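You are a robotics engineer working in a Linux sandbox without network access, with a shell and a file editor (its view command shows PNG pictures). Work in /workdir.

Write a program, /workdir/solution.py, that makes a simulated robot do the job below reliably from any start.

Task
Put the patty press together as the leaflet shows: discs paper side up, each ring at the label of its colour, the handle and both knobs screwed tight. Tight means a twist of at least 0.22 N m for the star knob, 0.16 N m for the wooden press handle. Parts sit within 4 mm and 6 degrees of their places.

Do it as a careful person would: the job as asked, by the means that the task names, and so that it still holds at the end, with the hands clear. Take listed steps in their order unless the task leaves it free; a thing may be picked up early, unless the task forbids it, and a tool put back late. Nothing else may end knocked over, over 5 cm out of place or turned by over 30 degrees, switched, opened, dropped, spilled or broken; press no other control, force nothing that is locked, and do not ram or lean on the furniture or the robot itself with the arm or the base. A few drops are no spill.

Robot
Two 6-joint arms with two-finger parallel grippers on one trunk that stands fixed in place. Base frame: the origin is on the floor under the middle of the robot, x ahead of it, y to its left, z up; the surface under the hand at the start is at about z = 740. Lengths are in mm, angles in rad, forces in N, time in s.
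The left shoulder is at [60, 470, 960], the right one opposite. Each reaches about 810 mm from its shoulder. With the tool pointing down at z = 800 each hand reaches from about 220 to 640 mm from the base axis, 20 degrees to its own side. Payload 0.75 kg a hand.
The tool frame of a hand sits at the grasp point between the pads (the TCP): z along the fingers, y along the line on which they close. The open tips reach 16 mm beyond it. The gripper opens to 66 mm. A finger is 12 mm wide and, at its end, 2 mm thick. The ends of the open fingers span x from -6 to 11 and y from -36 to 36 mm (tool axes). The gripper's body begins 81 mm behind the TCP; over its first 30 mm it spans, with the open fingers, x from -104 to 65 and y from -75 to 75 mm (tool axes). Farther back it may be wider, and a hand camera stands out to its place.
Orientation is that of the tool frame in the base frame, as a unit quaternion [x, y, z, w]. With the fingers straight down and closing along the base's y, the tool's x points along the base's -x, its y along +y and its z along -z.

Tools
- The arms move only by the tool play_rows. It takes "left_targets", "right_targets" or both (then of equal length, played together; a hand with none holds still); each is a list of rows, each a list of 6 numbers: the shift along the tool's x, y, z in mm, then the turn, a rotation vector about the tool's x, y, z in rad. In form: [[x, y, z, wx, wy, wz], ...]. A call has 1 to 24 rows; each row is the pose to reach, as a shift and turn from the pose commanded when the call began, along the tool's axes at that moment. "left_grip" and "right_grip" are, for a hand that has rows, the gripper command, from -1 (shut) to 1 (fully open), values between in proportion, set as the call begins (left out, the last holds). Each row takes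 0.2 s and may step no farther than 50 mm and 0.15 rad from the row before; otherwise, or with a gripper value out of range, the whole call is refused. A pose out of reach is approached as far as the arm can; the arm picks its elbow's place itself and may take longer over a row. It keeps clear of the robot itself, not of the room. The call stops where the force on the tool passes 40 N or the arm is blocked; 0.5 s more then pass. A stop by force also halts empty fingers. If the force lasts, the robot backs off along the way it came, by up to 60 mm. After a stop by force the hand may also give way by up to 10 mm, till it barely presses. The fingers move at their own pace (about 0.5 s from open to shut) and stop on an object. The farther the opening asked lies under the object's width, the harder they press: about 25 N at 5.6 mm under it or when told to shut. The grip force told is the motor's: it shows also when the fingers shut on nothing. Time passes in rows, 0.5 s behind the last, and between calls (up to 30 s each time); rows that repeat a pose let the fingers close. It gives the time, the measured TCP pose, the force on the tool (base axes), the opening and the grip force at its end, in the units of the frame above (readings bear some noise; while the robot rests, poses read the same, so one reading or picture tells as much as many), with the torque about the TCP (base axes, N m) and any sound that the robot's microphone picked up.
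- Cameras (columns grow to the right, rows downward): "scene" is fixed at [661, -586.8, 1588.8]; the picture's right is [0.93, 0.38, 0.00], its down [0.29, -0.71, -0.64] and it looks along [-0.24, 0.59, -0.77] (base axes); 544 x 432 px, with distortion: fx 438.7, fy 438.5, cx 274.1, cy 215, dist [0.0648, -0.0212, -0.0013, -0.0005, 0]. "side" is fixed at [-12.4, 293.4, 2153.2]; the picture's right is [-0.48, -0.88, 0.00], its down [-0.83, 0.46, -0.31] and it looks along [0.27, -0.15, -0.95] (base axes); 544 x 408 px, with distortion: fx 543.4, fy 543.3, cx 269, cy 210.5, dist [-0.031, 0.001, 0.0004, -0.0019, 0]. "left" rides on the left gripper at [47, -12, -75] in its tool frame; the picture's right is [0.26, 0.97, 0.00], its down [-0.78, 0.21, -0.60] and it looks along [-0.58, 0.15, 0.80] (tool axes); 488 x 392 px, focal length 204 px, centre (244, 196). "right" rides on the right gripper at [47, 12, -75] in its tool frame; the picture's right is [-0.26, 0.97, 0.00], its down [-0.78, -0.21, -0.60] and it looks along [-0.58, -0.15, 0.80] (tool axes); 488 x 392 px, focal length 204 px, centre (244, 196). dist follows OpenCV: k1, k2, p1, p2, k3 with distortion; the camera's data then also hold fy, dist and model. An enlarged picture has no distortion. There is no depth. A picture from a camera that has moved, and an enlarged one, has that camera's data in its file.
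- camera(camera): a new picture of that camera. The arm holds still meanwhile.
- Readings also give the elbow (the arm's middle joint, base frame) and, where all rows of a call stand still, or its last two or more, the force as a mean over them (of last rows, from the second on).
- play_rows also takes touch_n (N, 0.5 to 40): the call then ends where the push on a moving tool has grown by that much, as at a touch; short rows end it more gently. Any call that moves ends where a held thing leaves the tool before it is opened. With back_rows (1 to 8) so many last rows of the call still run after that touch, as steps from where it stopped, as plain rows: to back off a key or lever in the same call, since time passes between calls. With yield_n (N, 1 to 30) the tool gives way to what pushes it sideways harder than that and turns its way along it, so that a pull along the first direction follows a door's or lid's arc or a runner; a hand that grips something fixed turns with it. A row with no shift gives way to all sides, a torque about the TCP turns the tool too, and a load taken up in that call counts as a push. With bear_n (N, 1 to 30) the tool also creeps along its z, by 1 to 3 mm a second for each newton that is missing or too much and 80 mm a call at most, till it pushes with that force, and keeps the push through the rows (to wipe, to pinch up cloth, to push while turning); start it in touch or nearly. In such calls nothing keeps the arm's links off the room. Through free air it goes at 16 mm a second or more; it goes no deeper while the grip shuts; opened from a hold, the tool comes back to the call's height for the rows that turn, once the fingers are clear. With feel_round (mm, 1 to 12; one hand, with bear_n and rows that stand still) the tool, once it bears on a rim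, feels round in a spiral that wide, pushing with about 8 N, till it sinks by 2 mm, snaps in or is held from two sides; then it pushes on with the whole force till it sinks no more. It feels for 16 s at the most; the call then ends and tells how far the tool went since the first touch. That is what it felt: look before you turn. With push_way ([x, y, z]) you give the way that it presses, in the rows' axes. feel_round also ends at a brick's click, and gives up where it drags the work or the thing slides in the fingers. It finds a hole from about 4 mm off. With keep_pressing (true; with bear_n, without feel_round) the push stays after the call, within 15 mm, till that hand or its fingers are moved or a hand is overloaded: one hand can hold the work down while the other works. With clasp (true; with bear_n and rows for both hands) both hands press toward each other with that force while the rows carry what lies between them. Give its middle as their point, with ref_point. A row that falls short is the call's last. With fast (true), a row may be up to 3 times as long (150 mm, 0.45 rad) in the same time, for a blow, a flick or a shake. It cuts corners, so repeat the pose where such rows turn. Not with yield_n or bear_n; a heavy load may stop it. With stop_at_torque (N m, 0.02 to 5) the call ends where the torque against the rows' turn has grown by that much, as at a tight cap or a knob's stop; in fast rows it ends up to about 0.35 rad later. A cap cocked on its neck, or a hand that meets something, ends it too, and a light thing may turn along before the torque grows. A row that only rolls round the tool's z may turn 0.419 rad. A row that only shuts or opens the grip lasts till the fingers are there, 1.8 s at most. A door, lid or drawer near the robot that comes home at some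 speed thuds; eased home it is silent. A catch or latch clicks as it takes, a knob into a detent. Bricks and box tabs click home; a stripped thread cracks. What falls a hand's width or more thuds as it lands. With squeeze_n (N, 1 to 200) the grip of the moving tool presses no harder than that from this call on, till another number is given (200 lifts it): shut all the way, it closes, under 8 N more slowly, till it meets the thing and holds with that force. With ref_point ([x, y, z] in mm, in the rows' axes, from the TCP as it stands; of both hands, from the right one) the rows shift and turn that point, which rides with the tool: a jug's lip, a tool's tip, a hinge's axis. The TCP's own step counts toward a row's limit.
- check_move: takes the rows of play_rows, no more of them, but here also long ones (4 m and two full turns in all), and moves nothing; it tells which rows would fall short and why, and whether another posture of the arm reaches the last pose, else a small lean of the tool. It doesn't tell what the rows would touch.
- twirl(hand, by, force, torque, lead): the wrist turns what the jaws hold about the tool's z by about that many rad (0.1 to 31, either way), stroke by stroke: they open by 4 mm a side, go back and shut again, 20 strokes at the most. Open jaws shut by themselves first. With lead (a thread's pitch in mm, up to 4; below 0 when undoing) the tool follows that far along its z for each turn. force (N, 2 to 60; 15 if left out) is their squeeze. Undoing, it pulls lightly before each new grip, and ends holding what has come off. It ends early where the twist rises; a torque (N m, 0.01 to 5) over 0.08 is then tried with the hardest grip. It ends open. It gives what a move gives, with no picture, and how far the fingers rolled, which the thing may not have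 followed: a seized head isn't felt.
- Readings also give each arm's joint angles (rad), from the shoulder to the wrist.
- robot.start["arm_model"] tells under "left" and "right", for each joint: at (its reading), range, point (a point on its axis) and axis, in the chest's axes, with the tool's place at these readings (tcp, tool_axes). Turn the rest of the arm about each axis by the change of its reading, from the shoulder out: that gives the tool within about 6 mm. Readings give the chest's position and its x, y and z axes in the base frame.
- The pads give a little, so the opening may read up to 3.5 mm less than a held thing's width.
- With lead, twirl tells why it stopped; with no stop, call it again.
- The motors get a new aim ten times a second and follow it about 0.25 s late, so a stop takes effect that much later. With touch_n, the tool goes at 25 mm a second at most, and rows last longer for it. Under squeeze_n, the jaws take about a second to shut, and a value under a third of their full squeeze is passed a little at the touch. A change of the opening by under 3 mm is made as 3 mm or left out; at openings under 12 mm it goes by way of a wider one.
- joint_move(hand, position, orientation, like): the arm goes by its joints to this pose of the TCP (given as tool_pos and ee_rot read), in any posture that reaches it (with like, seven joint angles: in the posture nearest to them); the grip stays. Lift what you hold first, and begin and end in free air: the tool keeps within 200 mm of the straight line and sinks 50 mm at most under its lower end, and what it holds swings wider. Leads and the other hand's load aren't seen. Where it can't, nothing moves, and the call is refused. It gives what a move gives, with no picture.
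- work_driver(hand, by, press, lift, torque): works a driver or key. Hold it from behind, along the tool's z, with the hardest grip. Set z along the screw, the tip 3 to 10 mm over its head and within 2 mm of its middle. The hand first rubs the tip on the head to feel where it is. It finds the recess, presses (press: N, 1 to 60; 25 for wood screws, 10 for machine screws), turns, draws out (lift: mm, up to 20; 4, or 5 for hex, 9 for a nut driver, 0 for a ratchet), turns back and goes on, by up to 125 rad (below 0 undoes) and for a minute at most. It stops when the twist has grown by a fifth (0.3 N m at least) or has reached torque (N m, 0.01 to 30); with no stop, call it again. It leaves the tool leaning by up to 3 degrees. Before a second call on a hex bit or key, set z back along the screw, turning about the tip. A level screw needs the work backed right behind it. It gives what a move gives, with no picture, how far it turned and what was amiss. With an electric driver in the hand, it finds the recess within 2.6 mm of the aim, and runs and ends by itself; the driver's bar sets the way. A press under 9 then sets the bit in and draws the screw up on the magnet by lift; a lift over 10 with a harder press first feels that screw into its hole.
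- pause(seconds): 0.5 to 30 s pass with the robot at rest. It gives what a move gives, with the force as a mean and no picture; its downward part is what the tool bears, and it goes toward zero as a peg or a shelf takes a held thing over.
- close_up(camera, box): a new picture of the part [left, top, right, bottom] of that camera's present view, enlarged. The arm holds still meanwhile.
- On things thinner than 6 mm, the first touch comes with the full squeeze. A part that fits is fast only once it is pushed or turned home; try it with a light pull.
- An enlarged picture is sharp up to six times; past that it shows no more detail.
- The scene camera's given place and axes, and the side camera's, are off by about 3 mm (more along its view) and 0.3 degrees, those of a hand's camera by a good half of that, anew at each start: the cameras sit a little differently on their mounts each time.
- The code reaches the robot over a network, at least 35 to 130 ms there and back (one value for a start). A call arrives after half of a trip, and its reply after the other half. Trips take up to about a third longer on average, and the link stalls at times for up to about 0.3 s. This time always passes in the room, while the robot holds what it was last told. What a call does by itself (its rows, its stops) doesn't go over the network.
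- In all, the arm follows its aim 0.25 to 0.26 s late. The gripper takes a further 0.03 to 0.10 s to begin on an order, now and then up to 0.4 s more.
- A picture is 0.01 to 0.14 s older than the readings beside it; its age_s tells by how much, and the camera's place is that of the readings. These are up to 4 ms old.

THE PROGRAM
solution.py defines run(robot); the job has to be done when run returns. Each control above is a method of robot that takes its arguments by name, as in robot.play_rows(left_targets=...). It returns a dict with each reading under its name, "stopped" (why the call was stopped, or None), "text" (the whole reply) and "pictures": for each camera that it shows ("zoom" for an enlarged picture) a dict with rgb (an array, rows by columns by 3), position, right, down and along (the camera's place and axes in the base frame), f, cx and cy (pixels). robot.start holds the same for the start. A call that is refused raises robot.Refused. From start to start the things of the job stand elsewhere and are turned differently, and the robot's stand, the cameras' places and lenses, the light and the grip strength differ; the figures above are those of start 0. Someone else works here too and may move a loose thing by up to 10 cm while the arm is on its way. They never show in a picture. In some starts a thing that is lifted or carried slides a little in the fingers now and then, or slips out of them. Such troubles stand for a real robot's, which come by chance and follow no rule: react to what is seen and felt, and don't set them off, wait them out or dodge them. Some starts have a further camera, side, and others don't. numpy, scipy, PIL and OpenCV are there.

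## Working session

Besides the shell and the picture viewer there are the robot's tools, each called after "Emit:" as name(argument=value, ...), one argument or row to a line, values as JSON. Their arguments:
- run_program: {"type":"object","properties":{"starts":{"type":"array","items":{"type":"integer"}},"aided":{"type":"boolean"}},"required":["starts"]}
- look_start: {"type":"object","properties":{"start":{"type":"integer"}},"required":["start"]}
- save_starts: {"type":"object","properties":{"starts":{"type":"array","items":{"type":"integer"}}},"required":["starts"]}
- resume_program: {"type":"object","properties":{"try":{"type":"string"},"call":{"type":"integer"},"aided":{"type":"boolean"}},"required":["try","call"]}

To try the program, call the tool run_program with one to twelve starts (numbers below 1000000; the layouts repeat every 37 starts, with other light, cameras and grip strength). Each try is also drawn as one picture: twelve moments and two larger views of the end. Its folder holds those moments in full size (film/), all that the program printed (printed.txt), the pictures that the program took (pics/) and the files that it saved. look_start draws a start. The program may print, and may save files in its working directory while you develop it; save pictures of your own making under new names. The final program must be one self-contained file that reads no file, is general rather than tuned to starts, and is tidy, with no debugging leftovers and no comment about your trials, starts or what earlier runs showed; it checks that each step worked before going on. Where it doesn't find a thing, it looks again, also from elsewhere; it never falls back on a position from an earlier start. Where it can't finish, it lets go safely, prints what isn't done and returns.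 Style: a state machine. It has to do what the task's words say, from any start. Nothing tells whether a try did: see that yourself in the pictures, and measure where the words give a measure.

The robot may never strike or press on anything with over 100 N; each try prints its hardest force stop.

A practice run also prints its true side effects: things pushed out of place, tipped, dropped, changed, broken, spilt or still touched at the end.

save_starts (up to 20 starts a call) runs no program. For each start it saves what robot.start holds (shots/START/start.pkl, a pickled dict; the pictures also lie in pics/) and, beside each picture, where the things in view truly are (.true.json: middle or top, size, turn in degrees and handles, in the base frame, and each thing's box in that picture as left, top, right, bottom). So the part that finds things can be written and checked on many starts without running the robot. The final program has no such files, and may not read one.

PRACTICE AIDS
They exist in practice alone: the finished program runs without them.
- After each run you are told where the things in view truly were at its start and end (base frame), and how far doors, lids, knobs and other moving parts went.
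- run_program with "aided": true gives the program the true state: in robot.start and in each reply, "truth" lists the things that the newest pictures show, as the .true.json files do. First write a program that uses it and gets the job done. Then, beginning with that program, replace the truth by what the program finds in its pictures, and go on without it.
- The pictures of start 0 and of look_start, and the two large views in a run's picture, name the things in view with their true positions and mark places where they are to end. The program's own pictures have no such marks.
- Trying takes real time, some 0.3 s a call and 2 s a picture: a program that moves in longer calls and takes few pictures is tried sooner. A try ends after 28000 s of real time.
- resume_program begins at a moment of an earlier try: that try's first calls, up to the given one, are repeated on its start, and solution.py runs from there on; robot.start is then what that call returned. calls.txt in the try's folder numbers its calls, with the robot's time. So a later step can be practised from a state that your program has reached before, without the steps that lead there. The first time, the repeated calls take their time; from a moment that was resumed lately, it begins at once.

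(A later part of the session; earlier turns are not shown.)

```bash
cd /workdir && cat src/d_parts.py src/e_kin.py; cat exp/spy.py; cat brief
```

```text
# ---------------------------------------------------------------------------
# The parts, the leaflet and the gripper
# ---------------------------------------------------------------------------

TABLE = 740.0
REGION = np.array([(150, -700), (900, 700)])
PLATE, PIN_X, PIN_TOP, POST_X, POST_TOP = 14.0, 78.0, 4.6, 137.0, 100.0
TINTS = {"red": unit(np.array([2.0, -1, -1])), "yellow": unit(np.array([1.0, 0.4, -1.4])),
         "green": unit(np.array([-1.0, 1.4, -0.4]))}
LIGHTER = unit(np.ones(3))
LABEL_X, LABEL_Y = dict(zip(TINTS, (-PIN_X, 0.0, PIN_X))), -44.0


def base_shape():
    """Its origin is on the plate at the middle pin; x runs from the red label to the green one."""
    shape = Shape().box((-159.2, -55, -PLATE), (159.2, 39, 0)).rectangle(-159.2, 159.2, -55, 39, 0, spacing=4)
    for colour, x in LABEL_X.items():
        shape.rectangle(x - 28, x + 28, LABEL_Y - 9.2, LABEL_Y + 9.2, 0, tint=-TINTS[colour], spacing=2.5)
        shape.tube(0, 3.6, 0, PIN_TOP, x).circle(2.6, PIN_TOP, x, 12, weight=0.4).circle(3.6, 0, x, 16, weight=0.4)
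    for x in (-POST_X, POST_X):
        shape.tube(0, 4.9, 0, POST_TOP, x).flank(4.9, 3, 4.9, POST_TOP - 12, x, spacing=3)
        shape.circle(4.9, 0, x, 16, weight=0.5).circle(3.9, POST_TOP, x, 16, weight=0.5)
    return shape


def disc_shape():
    return (Shape().tube(0, 25.2, 0, 7.7).tube(0, 23.9, 0, 9).flank(25.25, 0, 25.25, 7.7)
            .circle(23.5, 9).circle(25.25, 7.7).circle(25.25, 0))


def ring_shape():
    return (Shape().tube(26, 29.5, 1, 25).tube(27, 29.5, 0, 26).flank(29.5, 0, 29.5, 26)
            .circle(29.5, 26).circle(29.5, 0).circle(27, 26).circle(26, 25).circle(26, 1))


def follower_shape():
    return (Shape().tube(0, 25, 0, 8.8).tube(0, 12, 0, 35).tube(0, 11, 0, 36)
            .flank(25.25, 1.2, 25.25, 9).flank(12, 11, 12, 35).circle(25.25, 9).circle(25.25, 1.2)
            .circle(12, 11, count=36).circle(12, 35, count=36).circle(11, 36, count=36))


def sleeve_shape():
    return (Shape().tube(5.65, 11, 0, 45.1).tube(6.65, 11, 0, 46).flank(11, 0, 11, 46).circle(11, 0, count=36)
            .circle(10.95, 46, count=36).circle(6.65, 46, count=36).circle(5.65, 45.1, count=36))


def spring_shape():
    """Six turns of wire, which end on its x axis; the ridges of the top turn and those outside stand out."""
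    turns = np.arange(6 * 14 + 1) / 14
    heights = np.interp(turns, (0, 0.8, 5.2, 6), (1.5, 2.48, 27.52, 28.5))
    shape, path = Shape(), np.array([7.77 * level(2 * math.pi * t) + z * UP for t, z in zip(turns, heights)])
    corners = shape.wire(path, 1.5, -0.13)
    for turn, middle, starts, ends in zip(turns, path, corners, corners[1:]):
        for a, b in zip(starts, ends):
            if turn >= 5 or norm(a[:2]) > 7.2:
                shape.line(a, b, a - middle, 1.0 if turn >= 5 else 3.0, weight=1.0 if turn >= 5 else 0.4)
    shape.rows = [np.vstack(shape.rows)]
    return shape


def far_spring_shape():
    """The spring as it looks where its coils can't be told apart."""
    shape = Shape().tube(7.2, 8.9, 0, 26).flank(9.2, 1, 9.2, 26, weight=0.6).circle(9.2, 1.3, count=24, weight=0.6)
    angle = -(np.arange(36)[:, None] + 0.5) * 10 * DEG
    out = np.hstack([np.cos(angle), np.sin(angle), 0 * angle])
    for radius, z in ((6.1, 28.7), (6.85, 29.8), (8.35, 29.8), (9.1, 28.7)):
        shape.edge(radius * out + (z + 0.5 * angle) * UP, np.cross(UP, out), out)
    return shape


def knob_shape():
    """A lobe lies on its x axis."""
    shape = Shape().tube(0, 16.2, 9, 20.8).tube(0, 13.6, 9, 24).tube(0, 8, 0, 9)
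    angle = np.arange(72)[:, None] * 5 * DEG
    out = np.hstack([np.cos(angle), np.sin(angle), 0 * angle])
    for mean, wave, z in ((14.8, 1.2, 24), (17.6, 1.4, 20.8), (17.6, 1.4, 9)):
        radius = mean + wave * np.cos(6 * angle)
        shape.edge(radius * out + z * UP, unit(radius * np.cross(UP, out) - 6 * wave * np.sin(6 * angle) * out), out)
    return shape


def handle_shape():
    """Its origin is at the narrow end, where the thread is."""
    profile = [(13.12, 0), (13.15, 16.3), (17.17, 26.4), (18.2, 36.5), (16.2, 44.6), (9.0, 48.7)]
    shape = Shape().circle(5.2, 0, count=16).circle(*profile[0], count=36).circle(*profile[-1], count=24, weight=0.15)
    shape.circle(*profile[-2], count=36, weight=0.4).circle(*profile[-3], count=36, weight=0.2)
    for low, high in zip(profile, profile[1:]):
        shape.flank(*low, *high, spacing=1.5)
        radii, heights = np.linspace(low, high, 4).T
        for k in range(3):
            shape.tube(0, radii[k:k + 2].min(), *heights[k:k + 2])
    return shape


def bar_shape():
    """It has a hole for each post, and a stud for the handle."""
    shape = Shape().box((-154.6, -16.6, 0), (154.6, 16.6, 12))
    shape.rectangle(-154.6, 154.6, -16.6, 16.6, 12).rectangle(-155, 155, -17, 17, 0.4, weight=0.5)
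    shape.circle(6.25, 12, -POST_X, 36).circle(6.25, 12, POST_X, 36)
    return shape.tube(0, 3.9, 12, 23).flank(3.9, 12, 3.9, 22.5).circle(3.2, 23.5, count=16).circle(3.9, 12, count=16)


def leaflet_shape():
    """The sheet; its origin is the middle of its lower edge, and x points through it to the back."""
    shape = Shape().box((0, -210, 0), (2, 210, 297))
    for a, b, across in (((-210, 0), (210, 0), -UP), ((-210, 297), (210, 297), UP),
                         ((-210, 0), (-210, 297), -EY), ((210, 0), (210, 297), EY)):
        shape.line((0, *a), (0, *b), across, spacing=8, tint=-unit(np.array([2.0, 1, 0])))
    return shape


def fingertip_shape(width):
    """The edges by which the fingertips stand out in the hand's own camera."""
    shape = Shape()
    for sign in (1, -1):
        near, far, outer, far_root, near_root = (
            (x, sign * (width / 2 + y), z) for x, y, z in
            ((8.3, -0.07, 15.7), (-1.56, -0.07, 15.7), (8.3, 1.65, 15.7), (-11.9, 2.75, -14), (14.2, 14.8, -14)))
        shape.line(near, far, UP - sign * EY, 0.8, tint=LIGHTER).line(near, outer, UP, 0.6, tint=LIGHTER)
        shape.line(far, far_root, -EX - sign * EY, 1.5, tint=LIGHTER)
        shape.line(outer, near_root, EX + sign * EY, 1.5, tint=LIGHTER)
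    return shape


def finger_hulls(width):
    """Corners of the convex pieces of both fingers, in tool axes."""
    blade = [(8.6, -0.3, 16), (8.6, 2, 16), (-1.9, -0.3, 16), (-1.9, 2, 16),
             (-25.5, 6.2, -55), (21, 6, -50), (21.5, 27, -45), (-21, 27, -45), (-25.5, 27, -55)]
    root = [(x, y, z) for y in (5, 27) for x, z in
            ((20, -43), (26, -44), (30, -48), (31, -54), (26, -60), (26, -80), (-22, -80), (-22, -55))]
    return [(np.array(hull, float) + (0, width / 2, 0)) * (1, sign, 1) for hull in (blade, root) for sign in (1, -1)]


def finger_skin(width):
    """Points on the outer faces of the fingers, in tool axes."""
    z = np.r_[15.7:-30:-3.5, -34:-72:-7]
    marks = (-50, -14, 15.7)
    low, high, thick = (np.interp(z, marks, ends) for ends in ((-25, -11.9, -1.6), (28, 14.2, 8.3), (27, 14.8, 1.7)))
    return np.array([(x0 + a * (x1 - x0), sign * (width / 2 + b * y), depth)
                     for depth, x0, x1, y in zip(z, low, high, thick) for sign in (1, -1)
                     for a, b in ((0, 0.3), (0, 1), (0.25, 1), (0.5, 1), (0.75, 1), (1, 1), (1, 0.3))])


POSTS = Shape().tube(0, 4.9, 0, POST_TOP, -POST_X).tube(0, 4.9, 0, POST_TOP, POST_X)
GRIPPER_BODY = (Shape().box((-30, -77, -100), (30, 77, -72)).box((30, -34, -100), (67, 34, -71))
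                .box((-111, -30, -152), (-30, 30, -94)).box((-38, -36, -240), (38, 36, -100)).skin(10.0))
WIDE_F, WIDE_SIZE = 204.1, np.array([488, 392])
BLANK = {"f": WIDE_F, "cx": WIDE_SIZE[0] / 2, "cy": WIDE_SIZE[1] / 2, "rgb": np.zeros((*WIDE_SIZE[::-1], 3), np.uint8)}


def camera_mount(side):
    sign = 1 if side == "left" else -1
    along = unit(np.array([-0.5763, 0.153 * sign, 0.8027]))
    right = unit(np.cross(along, UP) * np.sign(np.cross(along, UP)[1]))
    return pose((47, -12 * sign, -75), np.stack([right, np.cross(along, right), along], 1))


@dataclass(eq=False)
class Kind:
    """A kind of part. Its origin is at its foot, and z is up when it stands as it does in the press."""
    name: str
    shape: Shape
    radius: float
    height: float
    rim: float              # height of the edges that stand out from above
    grip: float             # height at which the pads take it
    width: float            # across the jaws
    looks: tuple            # ranges of brightness, warmth and greenness against the table
    yaws: tuple = (0.0,)    # turns about z that a search has to try
    sure: float = 0.62      # score from which a fit in an enlarged picture is believed
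    floor: float = 0.0      # height of what the fingertips have to stay over
    far: Shape = None       # its shape in wide pictures

    def __post_init__(self):
        self.skin, self.far = self.shape.skin(4.0), self.far or self.shape

    def may_show(self, colours):
        low, high = np.transpose(self.looks)
        return ((low < colours) & (colours < high)).all(-1)

    def fills(self, width):
        """Whether jaws that have shut to a width can have this part between them."""
        return abs(width - self.width) < min(7, 0.6 * self.width)


STEEL = ((-0.6, 1.5), (0.1, 0.52), (-0.12, 0.08))
DISC = Kind("disc", disc_shape(), 25, 9, 9, 5.5, 50, ((-0.1, 0.9), (0.45, 1.2), (-0.12, 0.12)))
RINGS = {colour: Kind(colour + " ring", ring_shape(), 29.5, 26, 26, 17, 59, looks) for colour, looks in (
    ("red", ((-1.4, 0.2), (0.45, 2.2), (-1.2, -0.2))),
    ("yellow", ((-1.1, 0.5), (0.6, 2.2), (0.03, 0.6))),
    ("green", ((-1.4, 0.2), (-0.3, 0.45), (0.14, 0.9))))}
FOLLOWER = Kind("follower", follower_shape(), 25, 36, 9, 26, 24, STEEL)
SLEEVE = Kind("sleeve", sleeve_shape(), 11, 46, 46, 33, 22, ((-1.8, -0.2), (-0.2, 0.35), (-0.1, 0.1)))
BAR = Kind("bar", bar_shape(), 17, 24, 12, 18, 7.8, STEEL, sure=0.75, floor=12)
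HANDLE = Kind("handle", handle_shape(), 18.2, 49, 37, 34, 36, ((-1.2, 0.3), (0.5, 1.5), (-0.25, 0.03)))
SPRING = Kind("spring", spring_shape(), 9.3, 30, 29, 18, 18.5, ((-0.9, 1.0), (0.03, 0.45), (-0.1, 0.08)),
              tuple(np.arange(28) * math.pi / 14), 0.52, far=far_spring_shape())
KNOB = Kind("knob", knob_shape(), 19, 24, 21, 16, 33, ((-1.4, 0.0), (0.0, 0.42), (-0.1, 0.08)),
            tuple(np.arange(0, 60, 12) * DEG), 0.55)
BASE = Kind("base", base_shape(), 0, POST_TOP, 0, 0, 0, STEEL)

# ---------------------------------------------------------------------------
# Arm kinematics
# ---------------------------------------------------------------------------

class Linkage:
    """A six-joint arm with a spherical wrist. Joint angles are those of a right arm."""

    def __init__(self, start, side):
        model = start["arm_model"][side]
        used = [0, 1, 3, 4, 5, 6]
        points = np.array(model["point"], float) + start["chest position"]
        self.signs = np.array([-1, 1, 1, -1, 1, -1] if side == "left" else [1] * 6)
        self.limits = np.sort(np.array(model["range"])[used] * self.signs[:, None], axis=1)
        self.shoulder, upper = points[1], points[3] - points[1]
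        self.upper, self.fore = norm(upper), norm(points[5] - points[3])
        self.hand = norm(np.array(model["tcp"]) + start["chest position"] - points[5])
        self.crook = math.atan2(norm(upper[:2]), upper[2]) - model["at"][1]
        self.used = used

    def angles(self, reading):
        return np.array(reading)[self.used] * self.signs

    def forward(self, q):
        waist = rot(q[0] * UP)
        elbow = self.shoulder + self.upper * waist @ rot((q[1] + self.crook) * EY) @ UP
        R = waist @ rot((q[1] + q[2]) * EY)
        wrist = elbow + self.fore * R[:, 2]
        R = R @ rot(q[3] * UP) @ rot(q[4] * EY) @ rot(q[5] * UP)
        return pose(wrist + self.hand * R[:, 2], R)

    def wrist(self, T):
        return T[:3, 3] - self.hand * T[:3, 2]

    def slopes(self, q):
        """Shift and turn of the tool per turn of each joint."""
        here = self.forward(q)
        return np.stack([change(here, self.forward(q + step)) for step in 1e-5 * np.eye(6)], 1) / 1e-5

    def inverse(self, T):
        """Joint angles with the elbow up and the wrist bent down; out of reach, the arm is straight."""
        reach = self.wrist(T) - self.shoulder
        span = norm(reach)
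        cosine = min(1.0, (span ** 2 - self.upper ** 2 - self.fore ** 2) / (2 * self.upper * self.fore))
        bend = math.acos(cosine)
        lift = (math.atan2(norm(reach[:2]), reach[2]) - self.crook
                - math.atan2(self.fore * math.sin(bend), self.upper + self.fore * cosine))
        waist, elbow = heading(reach), bend + self.crook
        W = (rot(waist * UP) @ rot((lift + elbow) * EY)).T @ T[:3, :3]
        return np.array([waist, lift, elbow, math.atan2(W[1, 2], W[0, 2]),
                         math.acos(np.clip(W[2, 2], -1, 1)), math.atan2(W[2, 1], -W[2, 0])])

    def slack(self, q):
        """How far (rad) a posture is from the joints' ends and from postures that are hard to steer."""
        ends = min((q - self.limits[:, 0]).min(), (self.limits[:, 1] - q).min())
        return min(3 * (ends - 0.008), (q[2] - self.crook - 0.28) * 0.55, (q[4] - 0.1) * 0.75, 1.9 - abs(q[3]))


# ===== development only =====
import pickle, time, traceback, sys
np.set_printoptions(precision=1, suppress=True, linewidth=200)
PICS=[]; NOTES=open('notes.txt','w'); FITS=[]
def note(*a):
    print(*a,file=NOTES,flush=True)
class Spy:
    def __init__(s,robot): s.robot=robot; s.start=robot.start; s.Refused=robot.Refused; s.truth=robot.start.get('truth'); s.hands={}; s.tag=''; s.n=0; s.clock=0
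    def __getattr__(s,name):
        f=getattr(s.robot,name)
        def call(**kw):
            if time.time()-T0>CAP: raise Cap()
            s.n+=1; r=f(**kw); s.clock=r.get('clock',s.clock)
            if name in('camera','close_up'):
                s.truth=r.get('truth'); h=s.hands.get(kw['camera']); d=dict(list(r['pictures'].values())[0]); d['rgb']=cv2.imencode('.jpg',d['rgb'],[1,97,cv2.IMWRITE_JPEG_SAMPLING_FACTOR,cv2.IMWRITE_JPEG_SAMPLING_FACTOR_444])[1]
                PICS.append(dict(n=s.n,tag=s.tag,cam=kw['camera'],data=d,truth=s.truth,**(dict(T=h.T,q=h.q,mount=h.mount,width=h.width,base=h.calibration.base) if h else {})))
            else:
                if r.get('stopped'): note('   STOP',s.n,r['stopped'])
                for l in r['text'].split('\n'):
                    if 'ound' in l or 'heard' in l: note('   SOUND',s.n,l[-200:])
            return r
        return call
_picture=Hand.picture
def picture(s,data):
    p=_picture(s,data); p.index=len(PICS)-1; return p
Hand.picture=picture
MOVES=[]
_send=Hand.send
def send(s,commands,width=None,**o):
    m=dict(n=SPY.n,side=s.side,c0=s.command,q0=s.q,commands=np.array(commands),tag=SPY.tag,by=sys._getframe(1).f_code.co_name,by2=sys._getframe(2).f_code.co_name,load=JOB.held is not None and JOB.thing.kind.name); MOVES.append(m)
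    try: _send(s,commands,width,**o)
    finally: m.update(q=s.q,F=s.force,M=s.torque,width=s.width,clock=SPY.clock)
Hand.send=send
_anchor=Hand.anchor
def anchor(s,command):
    m=dict(n=SPY.n,side=s.side,c0=s.command,q0=s.q,commands=np.array([command]),tag=SPY.tag,by='anchor',by2=sys._getframe(2).f_code.co_name,sense=s.sense.copy()); MOVES.append(m)
    try: _anchor(s,command)
    finally: m.update(q=s.q,F=s.force,M=s.torque,width=s.width,clock=SPY.clock)
Hand.anchor=anchor
CAP=8400; T0=time.time()
class Cap(Exception): pass
KINDS=[DISC,*RINGS.values(),FOLLOWER,SLEEVE,BAR,HANDLE,SPRING,KNOB,BASE]
def true_of(kind,T):
    c=[t for t in (SPY.truth or []) if all(w in t['name'].split() for w in kind.name.split())]
    m=apply(T,(0,-8,43) if kind is BASE else (0,0,kind.height/2))
    if not c: return ''
    t=min(c,key=lambda t:norm(np.array(t['centre'])-m)); return 'err %s tilt %s'%(m-t['centre'],t['tilt'])
_search=search
def search(pictures,shape,prior,others,reach,yaws=(0.0,),starts=None):
    f=_search(pictures,shape,prior,others,reach,yaws,starts); k=[k for k in KINDS if k.shape is shape][0]
    names=[([q.name for q in KINDS if q.shape is o[0]][0],o[1],o[2]) for o in others if o[0] is not POSTS]
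    FITS.append(dict(pics=[(p.index,p.place.copy()) for p in pictures],kind=k.name,prior=(prior.T,prior.spread),T=f.T,others=names,support=f.support,starts=starts,reach=reach,by=sys._getframe(1).f_code.co_name))
    note('   fit%d'%(len(FITS)-1),sys._getframe(1).f_code.co_name,k.name,'sup %.2f n %d'%(f.support,f.count),change(prior.T,f.T)*[1,1,1,57,57,57]); return f
def wrapm(cls,name,after):
    f=getattr(cls,name)
    def g(s,*a,**k):
        r=f(s,*a,**k); after(s,r,*a,**k); return r
    setattr(cls,name,g)
def rel(T): return apply(inv(JOB.calibration.base),T[:3,3])
wrapm(Job,'locate',lambda s,r,kind,*a,**k:note('      at',r[:3,3],rel(r),true_of(kind,r)))
wrapm(Job,'see_held',lambda s,r,*a,**k:note('      held',s.held[:3,3],'w',s.hand.width,true_of(s.thing.kind,s.hand.T@s.held)))
wrapm(Job,'see_base',lambda s,r,*a,**k:note('      base',true_of(BASE,s.calibration.base),'' if s.held is None else '| held '+true_of(s.thing.kind,s.hand.T@s.held)))
MM=[1,1,1,57,57,57]
def counted(name,fmt):
    f=getattr(Hand,name)
    def g(s,*a,**k):
        n=SPY.n; r=f(s,*a,**k); note('      '+name,SPY.n-n,'calls',*fmt(s,r,*a,**k)); return r
    setattr(Hand,name,g)
counted('come_down_to',lambda s,r,T:(change(s.T,T)*MM,))
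STEPS=[]
wrapm(Hand,'steer',lambda s,r,T,p,*a:STEPS.append(s.miss(T,p)))
counted('lower',lambda s,r,T,p,*a,**k:(s.miss(T,p)*MM,rel(s.T@pose(p)),'' if k.get('guided') else ' '.join('%.1f'%norm(m[:2]) for m in STEPS),STEPS.clear() or ''))
counted('circle',lambda s,r,T,p,a,*b,**k:('%d'%(a/DEG),rel(s.T@pose(p)),'Mz %.2f w %.1f'%(r,s.width)))
wrapm(Job,'choose',lambda s,r:r is State.APPROACH and note('   plan',s.thing.kind.name,s.move.pick.hand.side,s.move.pick.lean,'%.1f %.1f'%(s.move.pick.cost,s.move.put.cost),s.thing.middle,None if s.move.spot is None else s.move.spot[:3,3]))
wrapm(Job,'survey',lambda s,r:note('   found',[(t.kind.name,*t.middle[:2].astype(int).tolist()) for t in s.world.things],'missing',[k.name for k in s.world.missing()]))
_ps=plan_strokes
def plan_strokes(*a):
    r=_ps(*a); note('   strokes',r.hand.side,r.lean,'first %d span %d cost %.1f'%(r.first/DEG,r.span/DEG,r.cost)); return r
_fs=find_slid
def find_slid(p,k,h,o):
    r=_fs(p,k,h,o); note('   slid? sup %.2f n %d'%(r.support,r.count),change(h,r.T)*MM); return r
def dump(job):
    w=job.world; idx=lambda l,x:None if x is None else l.index(x)
    way=lambda y:y and (y.hand.side,y.lean,y.tool,y.cost,y.grip)
    return dict(cal=(job.calibration.x,job.calibration.P),hands=[{k:v for k,v in vars(h).items() if k not in('robot','calibration','link','reply')} for h in job.hands],hand=job.hands.index(job.hand),
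      things=[(t.kind.name,t.T,t.merit,t.home) for t in w.things],doubt=job.doubt,spent=dict(job.spent),slots=[{k:v for k,v in vars(s).items() if k in('height','tight','aside')} for s in w.slots],slot=idx(w.slots,job.slot),leaflet=w.leaflet.T,outline=w.ground.outline,held=job.held,
      thing=job.thing and (job.thing.kind.name,job.thing.T,w.things.index(job.thing) if job.thing in w.things else None),move=job.move and (way(job.move.pick),way(job.move.put),job.move.spot,job.move.cost))
def restore(job,d):
    w=job.world; K={k.name:k for k in KINDS}; H={h.side:h for h in job.hands}; job.calibration.x,job.calibration.P=d['cal']
    for h,v in zip(job.hands,d['hands']): vars(h).update(v)
    job.hand=job.hands[d['hand']]; w.things=[Thing(K[n],*r) for n,*r in d['things']]; job.doubt=d.get('doubt',False); job.spent=Counter(d.get('spent',{})); w.has_base=True; w.leaflet.T=d['leaflet']; w.ground.outline=d['outline']; job.held=d['held']
    for s,v in zip(w.slots,d['slots']):
        if v.pop('filled',False): s.height=s.seat
        vars(s).update(v)
    job.slot=None if d['slot'] is None else w.slots[d['slot']]
    if d['thing']: job.thing=Thing(K[d['thing'][0]],d['thing'][1]) if d['thing'][2] is None else w.things[d['thing'][2]]
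    if d['move']: job.move=Move(*[y and Way(H[y[0]],*y[1:]) for y in d['move'][:2]],*d['move'][2:])
SNAPS={}
def wrap_state(name):
    f=getattr(Job,name)
    def g(s):
        SPY.tag=name+' '+(s.slot.name[:12] if s.slot else ''); note('[%d] %s'%(SPY.n,SPY.tag),'t=%.0f cpu=%.0f real=%.0f'%(SPY.clock,time.process_time(),time.time()-T0))
        SNAPS.setdefault(SPY.n,pickle.dumps((name,dump(s))))
        if STOP(s,name): return State.END
        try: return f(s)
        except Trouble as e: note('   TROUBLE',e); raise
    setattr(Job,name,g)
for st in State:
    if st is not State.END: wrap_state(st.name.lower())
STOP=lambda job,name:False
RESUME=None
def run(robot):
    global SPY,JOB
    SPY=Spy(robot)
    if RESUME: SPY.start=dict(robot.start,**RESUME[1]); SPY.n=RESUME[2]
    JOB=job=Job(SPY); SPY.hands={h.side:h for h in job.hands}
    try:
        if RESUME:
            name,d=pickle.loads(RESUME[0]); restore(job,d); Job.survey=lambda s:State[name.upper()]
        job.run()
    except Cap: print('CAP')
    except Exception: note(traceback.format_exc()); print(traceback.format_exc()[-600:])
    finally:
        pickle.dump(dict(pics=PICS,fits=FITS,snaps=SNAPS,moves=MOVES,start={k:v for k,v in SPY.start.items() if k not in('pictures','text')}),open('log.pkl','wb'))
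        print('calls',SPY.n,'cpu %.0f'%time.process_time(),'done',sum(s.done for s in job.world.slots))
#!/bin/bash
# brief RUN... : troubles and last lines
cd /workdir; for r in "$@"; do for d in runs/${r}*; do echo "== $d"; grep -v "torque grew" $d/notes.txt | grep -B${B:-3} -A${A:-0} "TROUBLE\|Traceback\|STOP\|SOUND" | cut -c1-150 | tail -${N:-24}; tail -1 $d/notes.txt; done; done
```

```bash
cd /workdir && grep -n "^\[" runs/032_start30/notes.txt | tail -50 | cut -c1-110; awk '/^\[2563\]/{f=1} f' runs/032_start30/notes.txt | cut -c1-170 | head -150
```

```text
830:[1871] approach knob on the  t=2031 cpu=178 real=2446
832:[1875] grasp knob on the  t=2040 cpu=178 real=2450
839:[1892] carry knob on the  t=2054 cpu=179 real=2460
840:[1894] set_down knob on the  t=2059 cpu=179 real=2466
848:[1921] choose knob on the  t=2080 cpu=180 real=2485
850:[1921] approach knob on the  t=2080 cpu=180 real=2486
852:[1929] grasp knob on the  t=2100 cpu=181 real=2497
860:[1951] carry knob on the  t=2118 cpu=182 real=2512
866:[1957] insert knob on the  t=2127 cpu=183 real=2522
875:[1985] screw knob on the  t=2151 cpu=184 real=2567
1136:[2527] recover knob on the  t=2762 cpu=199 real=3745
1138:[2540] choose knob on the  t=2773 cpu=199 real=3752
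1139:[2540] inspect knob on the  t=2773 cpu=199 real=3752
1152:[2544] choose knob on the  t=2778 cpu=201 real=3757
1153:[2544] screw knob on the  t=2778 cpu=201 real=3757
1169:[2563] recover knob on the  t=2798 cpu=202 real=3795
1171:[2575] choose knob on the  t=2809 cpu=202 real=3801
1172:[2575] inspect knob on the  t=2809 cpu=202 real=3801
1188:[2583] choose knob on the  t=2819 cpu=205 real=3810
1189:[2583] screw knob on the  t=2819 cpu=205 real=3810
1197:[2597] recover knob on the  t=2837 cpu=205 real=3821
1199:[2609] choose knob on the  t=2847 cpu=205 real=3827
1200:[2609] inspect knob on the  t=2847 cpu=205 real=3827
1213:[2614] choose knob on the  t=2855 cpu=207 real=3834
1214:[2614] screw knob on the  t=2855 cpu=207 real=3834
1222:[2626] recover knob on the  t=2871 cpu=208 real=3843
1224:[2638] choose knob on the  t=2881 cpu=208 real=3849
1225:[2638] inspect knob on the  t=2881 cpu=208 real=3849
1238:[2642] choose knob on the  t=2886 cpu=210 real=3855
1239:[2642] screw knob on the  t=2886 cpu=210 real=3855
1250:[2658] recover knob on the  t=2908 cpu=210 real=3896
1252:[2669] choose knob on the  t=2918 cpu=211 real=3919
1253:[2669] inspect knob on the  t=2918 cpu=211 real=3919
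1266:[2673] choose knob on the  t=2923 cpu=212 real=3924
1267:[2673] screw knob on the  t=2923 cpu=212 real=3924
1276:[2686] recover knob on the  t=2940 cpu=213 real=3933
1278:[2699] choose knob on the  t=2950 cpu=213 real=3940
1279:[2699] inspect knob on the  t=2950 cpu=213 real=3940
1292:[2703] choose knob on the  t=2956 cpu=215 real=3946
1293:[2703] screw knob on the  t=2956 cpu=215 real=3946
1310:[2746] verify knob on the  t=3000 cpu=216 real=4009
1315:[2748] choose knob on the  t=3000 cpu=216 real=4010
1317:[2748] approach knob on the  t=3000 cpu=216 real=4010
1319:[2755] grasp knob on the  t=3014 cpu=216 real=4018
1327:[2775] carry knob on the  t=3030 cpu=217 real=4030
1333:[2779] insert knob on the  t=3035 cpu=218 real=4037
1342:[2802] screw knob on the  t=3056 cpu=219 real=4072
1492:[3111] verify knob on the  t=3466 cpu=228 real=4914
1497:[3113] choose knob on the  t=3466 cpu=228 real=4915
1498:[3113] finish knob on the  t=3466 cpu=228 real=4915
[2563] recover knob on the  t=2798 cpu=202 real=3795
   fit382 track_base base sup 0.62 n 23 [16.8 -7.9  4.4 -0.1 -0.6 -6.2]
[2575] choose knob on the  t=2809 cpu=202 real=3801
[2575] inspect knob on the  t=2809 cpu=202 real=3801
   fit383 track_base base sup 0.55 n 34 [-7.5  2.4 -0.7 -0.   0.2  2.1]
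      base  
   fit384 track_base base sup 0.60 n 37 [-7.2  2.5 -1.1  0.   0.2  2.2]
   fit385 track_base base sup 0.92 n 248 [-3.6  2.2  0.1 -0.1  0.3  1.8]
      base  
   fit386 find_on_press knob sup 0.73 n 127 [ 0.4 -1.3 -0.5  0.2 -0.1 -0.5]
   fit387 find_on_press knob sup 0.41 n 69 [-2.5 -1.1  5.6  0.1 -1.6 34.1]
   fit388 find_on_press knob sup 0.73 n 126 [ 0.5 -1.5 -0.6  0.1 -0.1 -0.5]
   fit389 find_on_press knob sup 0.74 n 126 [ 2.6 -6.5 -2.4 -3.1 -1.5 -0.1]
   fit390 find_on_press knob sup 0.41 n 73 [ 1.3  2.   0.8  2.4 -0.6  1.7]
   fit391 find_on_press knob sup 0.45 n 77 [-0.8 -0.4  2.6 -3.1  1.7 45.1]
   fit392 find_on_press knob sup 0.43 n 78 [-0.3  0.4  1.4 -0.2 -0.2  2.8]
   fit393 find_on_press knob sup 0.47 n 79 [ 3.9  0.3  0.5 -1.5 -6.6 36.3]
   fit394 find_on_press knob sup 0.39 n 65 [ 1.2  0.8 -1.2  3.  -8.3 32.9]
   fit395 find_on_press knob sup 0.45 n 77 [ 1.2 -1.6  1.9 -3.   4.6  8. ]
[2583] choose knob on the  t=2819 cpu=205 real=3810
[2583] screw knob on the  t=2819 cpu=205 real=3810
   strokes right 0.0 first 0 span 0 cost inf
   strokes left 48 first 14 span 90 cost 7.9
   fit396 track_base base sup 0.00 n 0 [0. 0. 0. 0. 0. 0.]
      base  
   fit397 locate knob sup 0.62 n 107 [-1.2 -0.6  0.1 -0.2  0.3 -0.4]
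      at [620.9  92.6 842.5] [-137.    -0.1   88.5] 
   TROUBLE the hand is held up
[2597] recover knob on the  t=2837 cpu=205 real=3821
   fit398 track_base base sup 0.67 n 11 [14.2 -1.6  2.5 -0.1 -0.4 -4.7]
[2609] choose knob on the  t=2847 cpu=205 real=3827
[2609] inspect knob on the  t=2847 cpu=205 real=3827
   fit399 track_base base sup 1.00 n 253 [-0.3 -0.2  0.2 -0.1  0.3  0.1]
      base  
   fit400 find_on_press knob sup 0.73 n 133 [ 0.3 -1.5 -0.9 -0.1  0.  59. ]
   fit401 find_on_press knob sup 0.38 n 69 [ 2.2  2.3 -6.4 -0.5 -0.1 -2.8]
   fit402 find_on_press knob sup 0.73 n 133 [ 0.4 -1.6 -1.  -0.2 -0.1 -0.7]
   fit403 find_on_press knob sup 0.73 n 133 [ 2.6 -7.7 -5.7 -2.8 -1.2 -0.5]
   fit404 find_on_press knob sup 0.40 n 68 [-0.9  3.3  0.4  3.4 -1.6  1.9]
   fit405 find_on_press knob sup 0.40 n 68 [-1.2  0.5 -2.9  1.   2.5 -1. ]
   fit406 find_on_press knob sup 0.38 n 69 [-1.6 -1.  -3.1  0.5  1.7 -0.5]
   fit407 find_on_press knob sup 0.42 n 77 [ 1.7 -2.1 -1.9  3.6  7.5 50.2]
   fit408 find_on_press knob sup 0.44 n 75 [ 1.1 -0.2 -4.6  1.8 -0.3  1.8]
   fit409 find_on_press knob sup 0.47 n 75 [-0.1  0.7 -2.8  3.1 -5.4 21. ]
[2614] choose knob on the  t=2855 cpu=207 real=3834
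[2614] screw knob on the  t=2855 cpu=207 real=3834
   strokes right 0.0 first 0 span 0 cost inf
   strokes left 48 first 14 span 90 cost 7.8
   fit410 track_base base sup 0.00 n 0 [0. 0. 0. 0. 0. 0.]
      base  
   fit411 locate knob sup 0.62 n 107 [-1.4 -1.   0.  -0.3  0.3 -0.4]
      at [620.8  92.8 842.4] [-136.9   -0.1   88.4] 
   TROUBLE the hand is held up
[2626] recover knob on the  t=2871 cpu=208 real=3843
   fit412 track_base base sup 0.76 n 16 [16.3 -1.5  3.3 -0.1 -0.5 -4.7]
[2638] choose knob on the  t=2881 cpu=208 real=3849
[2638] inspect knob on the  t=2881 cpu=208 real=3849
   fit413 track_base base sup 1.00 n 221 [-0.4 -0.7  0.7  0.  -0.1  0. ]
      base  
   fit414 find_on_press knob sup 0.64 n 115 [ 1.2 -0.6 -1.5  0.   0.4 -0.9]
   fit415 find_on_press knob sup 0.30 n 55 [-0.2  0.6 -4.9 -0.4 -0.5  0.4]
   fit416 find_on_press knob sup 0.64 n 116 [ 6.4 -4.6 -6.4 -1.9 -1.9 -1.1]
   fit417 find_on_press knob sup 0.64 n 116 [ 1.3 -0.7 -1.6 -0.1  0.4 -0.9]
   fit418 find_on_press knob sup 0.52 n 99 [-0.4 -2.5 -2.7  0.3  7.9 -1.6]
   fit419 find_on_press knob sup 0.42 n 77 [-2.  -0.3 -0.7  3.2  2.1  1.1]
   fit420 find_on_press knob sup 0.42 n 74 [ 0.2 -0.6 -0.  -4.2 -2.4  4. ]
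   fit421 find_on_press knob sup 0.54 n 99 [ 1.7  0.9 -1.6  8.  -1.5 -1.2]
   fit422 find_on_press knob sup 0.64 n 120 [  0.7  -2.9  -1.2 -11.4   1.3  -0.9]
   fit423 find_on_press knob sup 0.47 n 86 [ 0.4  1.5 -0.4  5.5 -1.4 -0.7]
[2642] choose knob on the  t=2886 cpu=210 real=3855
[2642] screw knob on the  t=2886 cpu=210 real=3855
   strokes right 0.0 first 0 span 0 cost inf
   strokes left 42 first 14 span 90 cost 13.4
   fit424 track_base base sup 0.00 n 0 [0. 0. 0. 0. 0. 0.]
      base  
   fit425 locate knob sup 0.60 n 106 [ 0.2 -0.  -0.4 -0.2  0.4 -0.6]
      at [620.5  92.2 841.9] [-137.     0.    87.9] 
      come_down_to 5 calls [ 3.2 -3.7  0.5  0.3  0.5  0. ]
      lower 1 calls [ 8.3 -6.9 12.4 -1.5 -1.7  0.6] [-142.7   -9.2   91.6] 10.8 
   STOP 2657 stopped in row 18 (left hand): the held thing left the tool; the commanded pose is now the measured one
   TROUBLE stopped in row 18 (left hand): the held thing left the tool; the commanded pose is now the measured one
[2658] recover knob on the  t=2908 cpu=210 real=3896
   fit426 track_base base sup 1.00 n 18 [ 2.1  1.6  0.2  0.  -0.  -0.3]
[2669] choose knob on the  t=2918 cpu=211 real=3919
[2669] inspect knob on the  t=2918 cpu=211 real=3919
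   fit427 track_base base sup 1.00 n 283 [ 1.8  1.6  0.5 -0.2  0.2 -0.5]
      base  
   fit428 find_on_press knob sup 0.69 n 123 [ 0.4 -1.5 -1.  -0.1 -0.1 -0. ]
   fit429 find_on_press knob sup 0.38 n 64 [ 0.8  1.4 -6.5  0.9  1.5 -1.5]
   fit430 find_on_press knob sup 0.69 n 124 [ 0.5 -1.6 -1.1 -0.2 -0.1 -0. ]
   fit431 find_on_press knob sup 0.71 n 128 [ 2.8 -7.7 -6.  -2.8 -1.3  0.2]
   fit432 find_on_press knob sup 0.42 n 71 [-1.9  2.2  2.2  1.8  1.4  5.8]
   fit433 find_on_press knob sup 0.44 n 72 [-1.5  6.7  2.2  4.4 -0.4 11.7]
   fit434 find_on_press knob sup 0.40 n 65 [-3.  -0.8 -2.5  1.4 -5.1 21.6]
   fit435 find_on_press knob sup 0.45 n 81 [ 1.8 -0.6 -0.7  2.4 -1.3  1.1]
   fit436 find_on_press knob sup 0.42 n 73 [-1.9  0.   0.6 -3.   3.9  2.4]
   fit437 find_on_press knob sup 0.48 n 87 [-1.7 -2.7 -2.6 -1.6  8.5 -0. ]
[2673] choose knob on the  t=2923 cpu=212 real=3924
[2673] screw knob on the  t=2923 cpu=212 real=3924
   strokes right 0.0 first 0 span 0 cost inf
   strokes left 48 first 14 span 90 cost 8.5
   fit438 track_base base sup 0.00 n 0 [0. 0. 0. 0. 0. 0.]
      base  
   fit439 locate knob sup 0.64 n 109 [-1.2 -0.7 -0.  -0.2  0.2  0.1]
      at [624.   94.1 842.3] [-136.9   -0.1   88.3] 
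      come_down_to 6 calls [-0.5  0.4 -0.9  0.   0.3  0.6]
   TROUBLE the hand is held up
[2686] recover knob on the  t=2940 cpu=213 real=3933
   fit440 track_base base sup 1.00 n 9 [-0.  -0.5  0.  -0.  -0.   0.5]
[2699] choose knob on the  t=2950 cpu=213 real=3940
[2699] inspect knob on the  t=2950 cpu=213 real=3940
   fit441 track_base base sup 1.00 n 201 [-0.7  0.1  0.   0.   0.  -0. ]
      base  
   fit442 find_on_press knob sup 0.63 n 113 [ 1.  -0.8 -0.9  0.   0.2 59.3]
   fit443 find_on_press knob sup 0.38 n 67 [ 0.7 -0.9  5.1  1.1 -0.1 -0.5]
   fit444 find_on_press knob sup 0.63 n 114 [ 6.3 -4.9 -6.  -2.  -2.1 -0.6]
   fit445 find_on_press knob sup 0.63 n 114 [ 1.1 -0.9 -1.  -0.1  0.3 59.3]
   fit446 find_on_press knob sup 0.44 n 77 [-2.9  1.7  3.5 -1.2 -0.9  1.6]
   fit447 find_on_press knob sup 0.42 n 78 [-1.3  2.  -0.3  4.4  1.7  2.1]
   fit448 find_on_press knob sup 0.47 n 84 [-0.9 -0.2  1.8 -6.  -0.8  3.2]
   fit449 find_on_press knob sup 0.50 n 94 [ 0.8 -0.5 -2.8  1.   6.7  0.3]
   fit450 find_on_press knob sup 0.49 n 89 [-0.7  1.3  1.   1.5 -0.5 -2. ]
   fit451 find_on_press knob sup 0.47 n 86 [ 0.9  0.5 -0.6  4.4 -1.4  0.6]
[2703] choose knob on the  t=2956 cpu=215 real=3946
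[2703] screw knob on the  t=2956 cpu=215 real=3946
   strokes right 0.0 first 0 span 0 cost inf
   strokes left 48 first 14 span 90 cost 8.7
   fit452 track_base base sup 0.00 n 0 [0. 0. 0. 0. 0. 0.]
      base  
   fit453 locate knob sup 0.63 n 108 [ 0.1 -0.3  0.  -0.2  0.3  0.1]
      at [623.9  94.1 842.2] [-137.     0.    88.2] 
      come_down_to 6 calls [ 1.7 -1.6 13.3 -0.8 -0.9  0.5]
      lower 0 calls [ 1.8 -1.7  7.4 -0.8 -0.9  0.5] [-138.4   -2.    96.8]  
   STOP 2718 stopped in row 4 (left hand): the torque grew by the amount asked; the commanded pose is now the measured one
   fit454 track_base base sup 0.00 n 0 [0. 0. 0. 0. 0. 0.]
      base  
   fit455 locate knob sup 0.53 n 86 [-1.5  0.1  0.1  0.1 -0.1  6.8]
      at [622.8  94.2 842.4] [-137.    -0.2   88.4] 
      circle 3 calls 6 [-137.    -0.6  108.7] Mz -0.23 w 51.1
      lower 5 calls [ 2.2 -1.5  3.9 -0.6 -0.7  0.5] [-138.2   -2.4  100.5] 0.5 2.7 
   STOP 2734 stopped in row 3 (left hand): the torque grew by the amount asked; the commanded pose is now the measured one
[2746] verify knob on the  t=3000 cpu=216 real=4009
   fit456 track_base base sup 0.00 n 0 [0. 0. 0. 0. 0. 0.]
      base  
   fit457 locate knob sup 0.67 n 114 [-1.1  0.4  0.1 -0.3  0.2 -2.9]
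      at [622.2  94.4 842.3] [-137.1   -0.5   88.3] 
[2748] choose knob on the  t=3000 cpu=216 real=4010
   plan knob right 16 0.3 1.0 [ 475.2 -291.4  752. ] None
[2748] approach knob on the  t=3000 cpu=216 real=4010
   fit458 track_base base sup 0.84 n 84 [ 0.6 -1.3 -0.4 -0.1 -0.1 -0.1]
```

```bash
cd /workdir && cat exp/tight.py; ./py exp/tight.py 032; cat exp/lg.py
```

```text
from lg import *
import re,glob,os
for run in [os.path.basename(r) for a in sys.argv[1:] for r in sorted(glob.glob('runs/'+a+'*'))]:
    L=Log(run).d; notes=open('runs/%s/notes.txt'%run).read()
    stops={int(a):b for a,b in re.findall(r'STOP (\d+) (.*)',notes)}
    links={k:Linkage(L['start'],k) for k in('left','right')}
    M=[m for m in L['moves'] if m['by']=='follow' and m['by2']=='circle' and m['width']<45 and m['tag'].startswith('screw')]
    groups=[]
    for m in M:
        if not groups or m['n']-groups[-1][-1]['n']>40: groups.append([])
        groups[-1].append(m)
    print(run)
    for g in groups:
        out=[]
        for m in g[-4:]:
            l=links[m['side']]; a,b=l.forward(m['q0']),l.forward(m['q'])
            out.append('%4d° %5.2f%s'%(-np.degrees(change(a,b)[5]),m['M'][2],'S' if any(k in stops for k in(m['n']+1,m['n']+2)) else ' '))
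        print('   ',g[0]['tag'][6:12],'%2d strokes, running %.2f |'%(len(g),np.median([m['M'][2] for m in g[:-3]] or [0])),' |'.join(out))
032_start20
    handle 16 strokes, running 0.15 |   62°  0.28  |  62°  0.25  |  62°  0.30  |  24° -0.07S
    knob o 20 strokes, running 0.27 |  118°  0.30  | 118°  0.38  |  28°  0.49S |  64°  0.44 
    knob o  3 strokes, running 0.00 |   63°  0.55  |   3°  0.36S |  10°  0.16S
    knob o 13 strokes, running 0.02 |   64°  0.09  |  64°  0.07  |  27° -0.01S |   3° -0.04S
032_start21
    handle 21 strokes, running 0.17 |   66°  0.15  |  66°  0.17  |  65°  0.39  |   7° -0.06S
    knob o 36 strokes, running 0.20 |   64°  0.21  |  62°  0.18  |  61° -0.11S |   5°  0.24S
    knob o 20 strokes, running 0.23 |   66°  0.12  | 115°  0.24  |  43° -0.13S |   3°  0.11S
032_start22
    handle 18 strokes, running 0.18 |   62°  0.16  |  62°  0.22  |  61°  0.46  |  60°  0.51 
    knob o 16 strokes, running 0.08 |   64°  0.07  |  63°  0.26  |   7°  0.04S |   2° -0.01S
    knob o 13 strokes, running 0.05 |   64°  0.07  |  64°  0.04  |  29°  0.02S |   3°  0.00S
032_start23
    handle 21 strokes, running 0.21 |   66°  0.21  |  65°  0.21  |  65°  0.44  |  64°  0.73 
    knob o 37 strokes, running 0.18 |   59°  0.20  |  59°  0.33  |  15°  0.30S |  12°  0.14S
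    knob o 20 strokes, running 0.18 |  120°  0.12  |  66° -0.05  |  54° -0.07S |  10°  0.07S
032_start24
    handle 11 strokes, running 0.09 |  149°  0.08  | 149°  0.07  |  94°  0.00S |   2° -0.14S
    knob o 21 strokes, running 0.10 |   64°  0.04  |  63°  0.09  |  28°  0.01S |   2° -0.02S
    knob o 13 strokes, running 0.09 |   64°  0.09  |  64°  0.10  |  59°  0.03S |   1° -0.01S
032_start25
    handle 15 strokes, running 0.15 |  103°  0.18  | 104°  0.14  |  91°  0.05S |   2° -0.03S
    knob o 37 strokes, running 0.19 |   60°  0.24  |  59°  0.21  |  31°  0.50S |   2°  0.52S
    knob o 16 strokes, running 0.07 |   65°  0.07  |  65°  0.01  |  39°  0.00S |   1° -0.02S
032_start26
    handle 17 strokes, running 0.20 |   66°  0.13  |  66°  0.21  |  66°  0.23  |  65°  0.16 
    knob o 13 strokes, running 0.06 |   65°  0.03  |  65°  0.12  |  47°  0.02S |   2° -0.02S
    knob o 15 strokes, running 0.13 |   64° -0.02  |  63°  0.34  |   4°  0.00S |   2° -0.01S
032_start27
    handle 17 strokes, running 0.25 |   63°  0.33  |  63°  0.34  |  63°  0.43  |  62°  0.31 
    knob o 37 strokes, running 0.18 |   59°  0.20  |  58°  0.30  |  18° -0.02S |  13°  0.44S
    knob o 13 strokes, running 0.07 |   64°  0.05  |  64°  0.19  |  13°  0.00S |   2°  0.01S
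032_start28
    handle 25 strokes, running 0.21 |   59°  0.22  |  60°  0.18  |  58°  0.53  |  29° -0.06S
    knob o 36 strokes, running 0.14 |   59°  0.12  |  61°  0.10  |  61°  0.37  |  20° -0.08S
    knob o 21 strokes, running 0.21 |   64°  0.03  |  64°  0.10  |  50°  0.13S |   1° -0.14S
032_start29
032_start30
    handle 21 strokes, running 0.26 |   65°  0.21  |  65°  0.29  |  64°  0.48  |  18° -0.12S
    knob o 36 strokes, running 0.29 |   60°  0.29  |  59°  0.30  |  60°  0.40  |  58°  0.56 
    knob o  1 strokes, running 0.00 |    5°  0.29S
    knob o  1 strokes, running 0.00 |   43°  0.12S
    knob o  2 strokes, running 0.00 |    5° -0.23S |   3° -0.28S
    knob o 21 strokes, running 0.20 |   64°  0.02  |  65°  0.11  |  63°  0.62  |   5° -0.01S
032_start31
from dev import *
KINDS={k.name:k for k in [DISC,*RINGS.values(),FOLLOWER,SLEEVE,BAR,HANDLE,SPRING,KNOB,BASE]}
class Log:
    def __init__(s,run):
        s.d=pickle.load(open(f'runs/{run}/log.pkl','rb')); s.pics=s.d['pics']; s.fits=s.d['fits']; s.run=run
    def pic(s,i,place=None):
        e=s.pics[i]; d=dict(e['data']); d['rgb']=cv2.imdecode(d['rgb'],1); p=Picture(d,e['mount'])
        for h in finger_hulls(e['width']): p.cover(h)
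        p.place=e['T']@e['mount'] if place is None else place; return p
    def fit(s,k):
        f=s.fits[k]; return [s.pic(*x) for x in f['pics']],KINDS[f['kind']],Fit(*f['prior']),[(KINDS[n].shape,T,m) for n,T,m in f['others']]+[(POSTS,f['pics'][0][1]@inv(s.pics[f['pics'][0][0]]['T']@s.pics[f['pics'][0][0]]['mount'])@s.pics[f['pics'][0][0]]['base'],-.3)],f
    def drawfit(s,k,scale=1,which=None):
        ps,kind,prior,others,f=s.fit(k); return [draw(p,[(kind.shape,f['T'],others)],scale) for p in ps]
    def job(s,n):
        ns={}; src=open('exp/spy.py').read(); g=globals(); exec(src[src.index('def dump'):src.index('SNAPS={}')].replace('for k in KINDS','for k in KINDS.values()'),g)
        class R: start=s.d['start']
        job=Job(R); name,d=pickle.loads(s.d['snaps'][n]); restore(job,d); return job
if __name__=='__main__':
    ims=[];names=[]
    for a in sys.argv[1:]:
        if '_' in a: L=Log(a); continue
        if a[0]=='p': ims.append(draw(L.pic(int(a[1:])),[],1)); names.append(a+' '+L.pics[int(a[1:])]['tag'])
        else:
            for im in L.drawfit(int(a)): ims.append(im); names.append('%s %s %s %.2f'%(L.run[4:],a,L.fits[int(a)]['by'],L.fits[int(a)]['support']))
    montage(ims,'tmp/m.png',3 if len(ims)<10 else 4,1 if len(ims)<10 else .75,names)
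```

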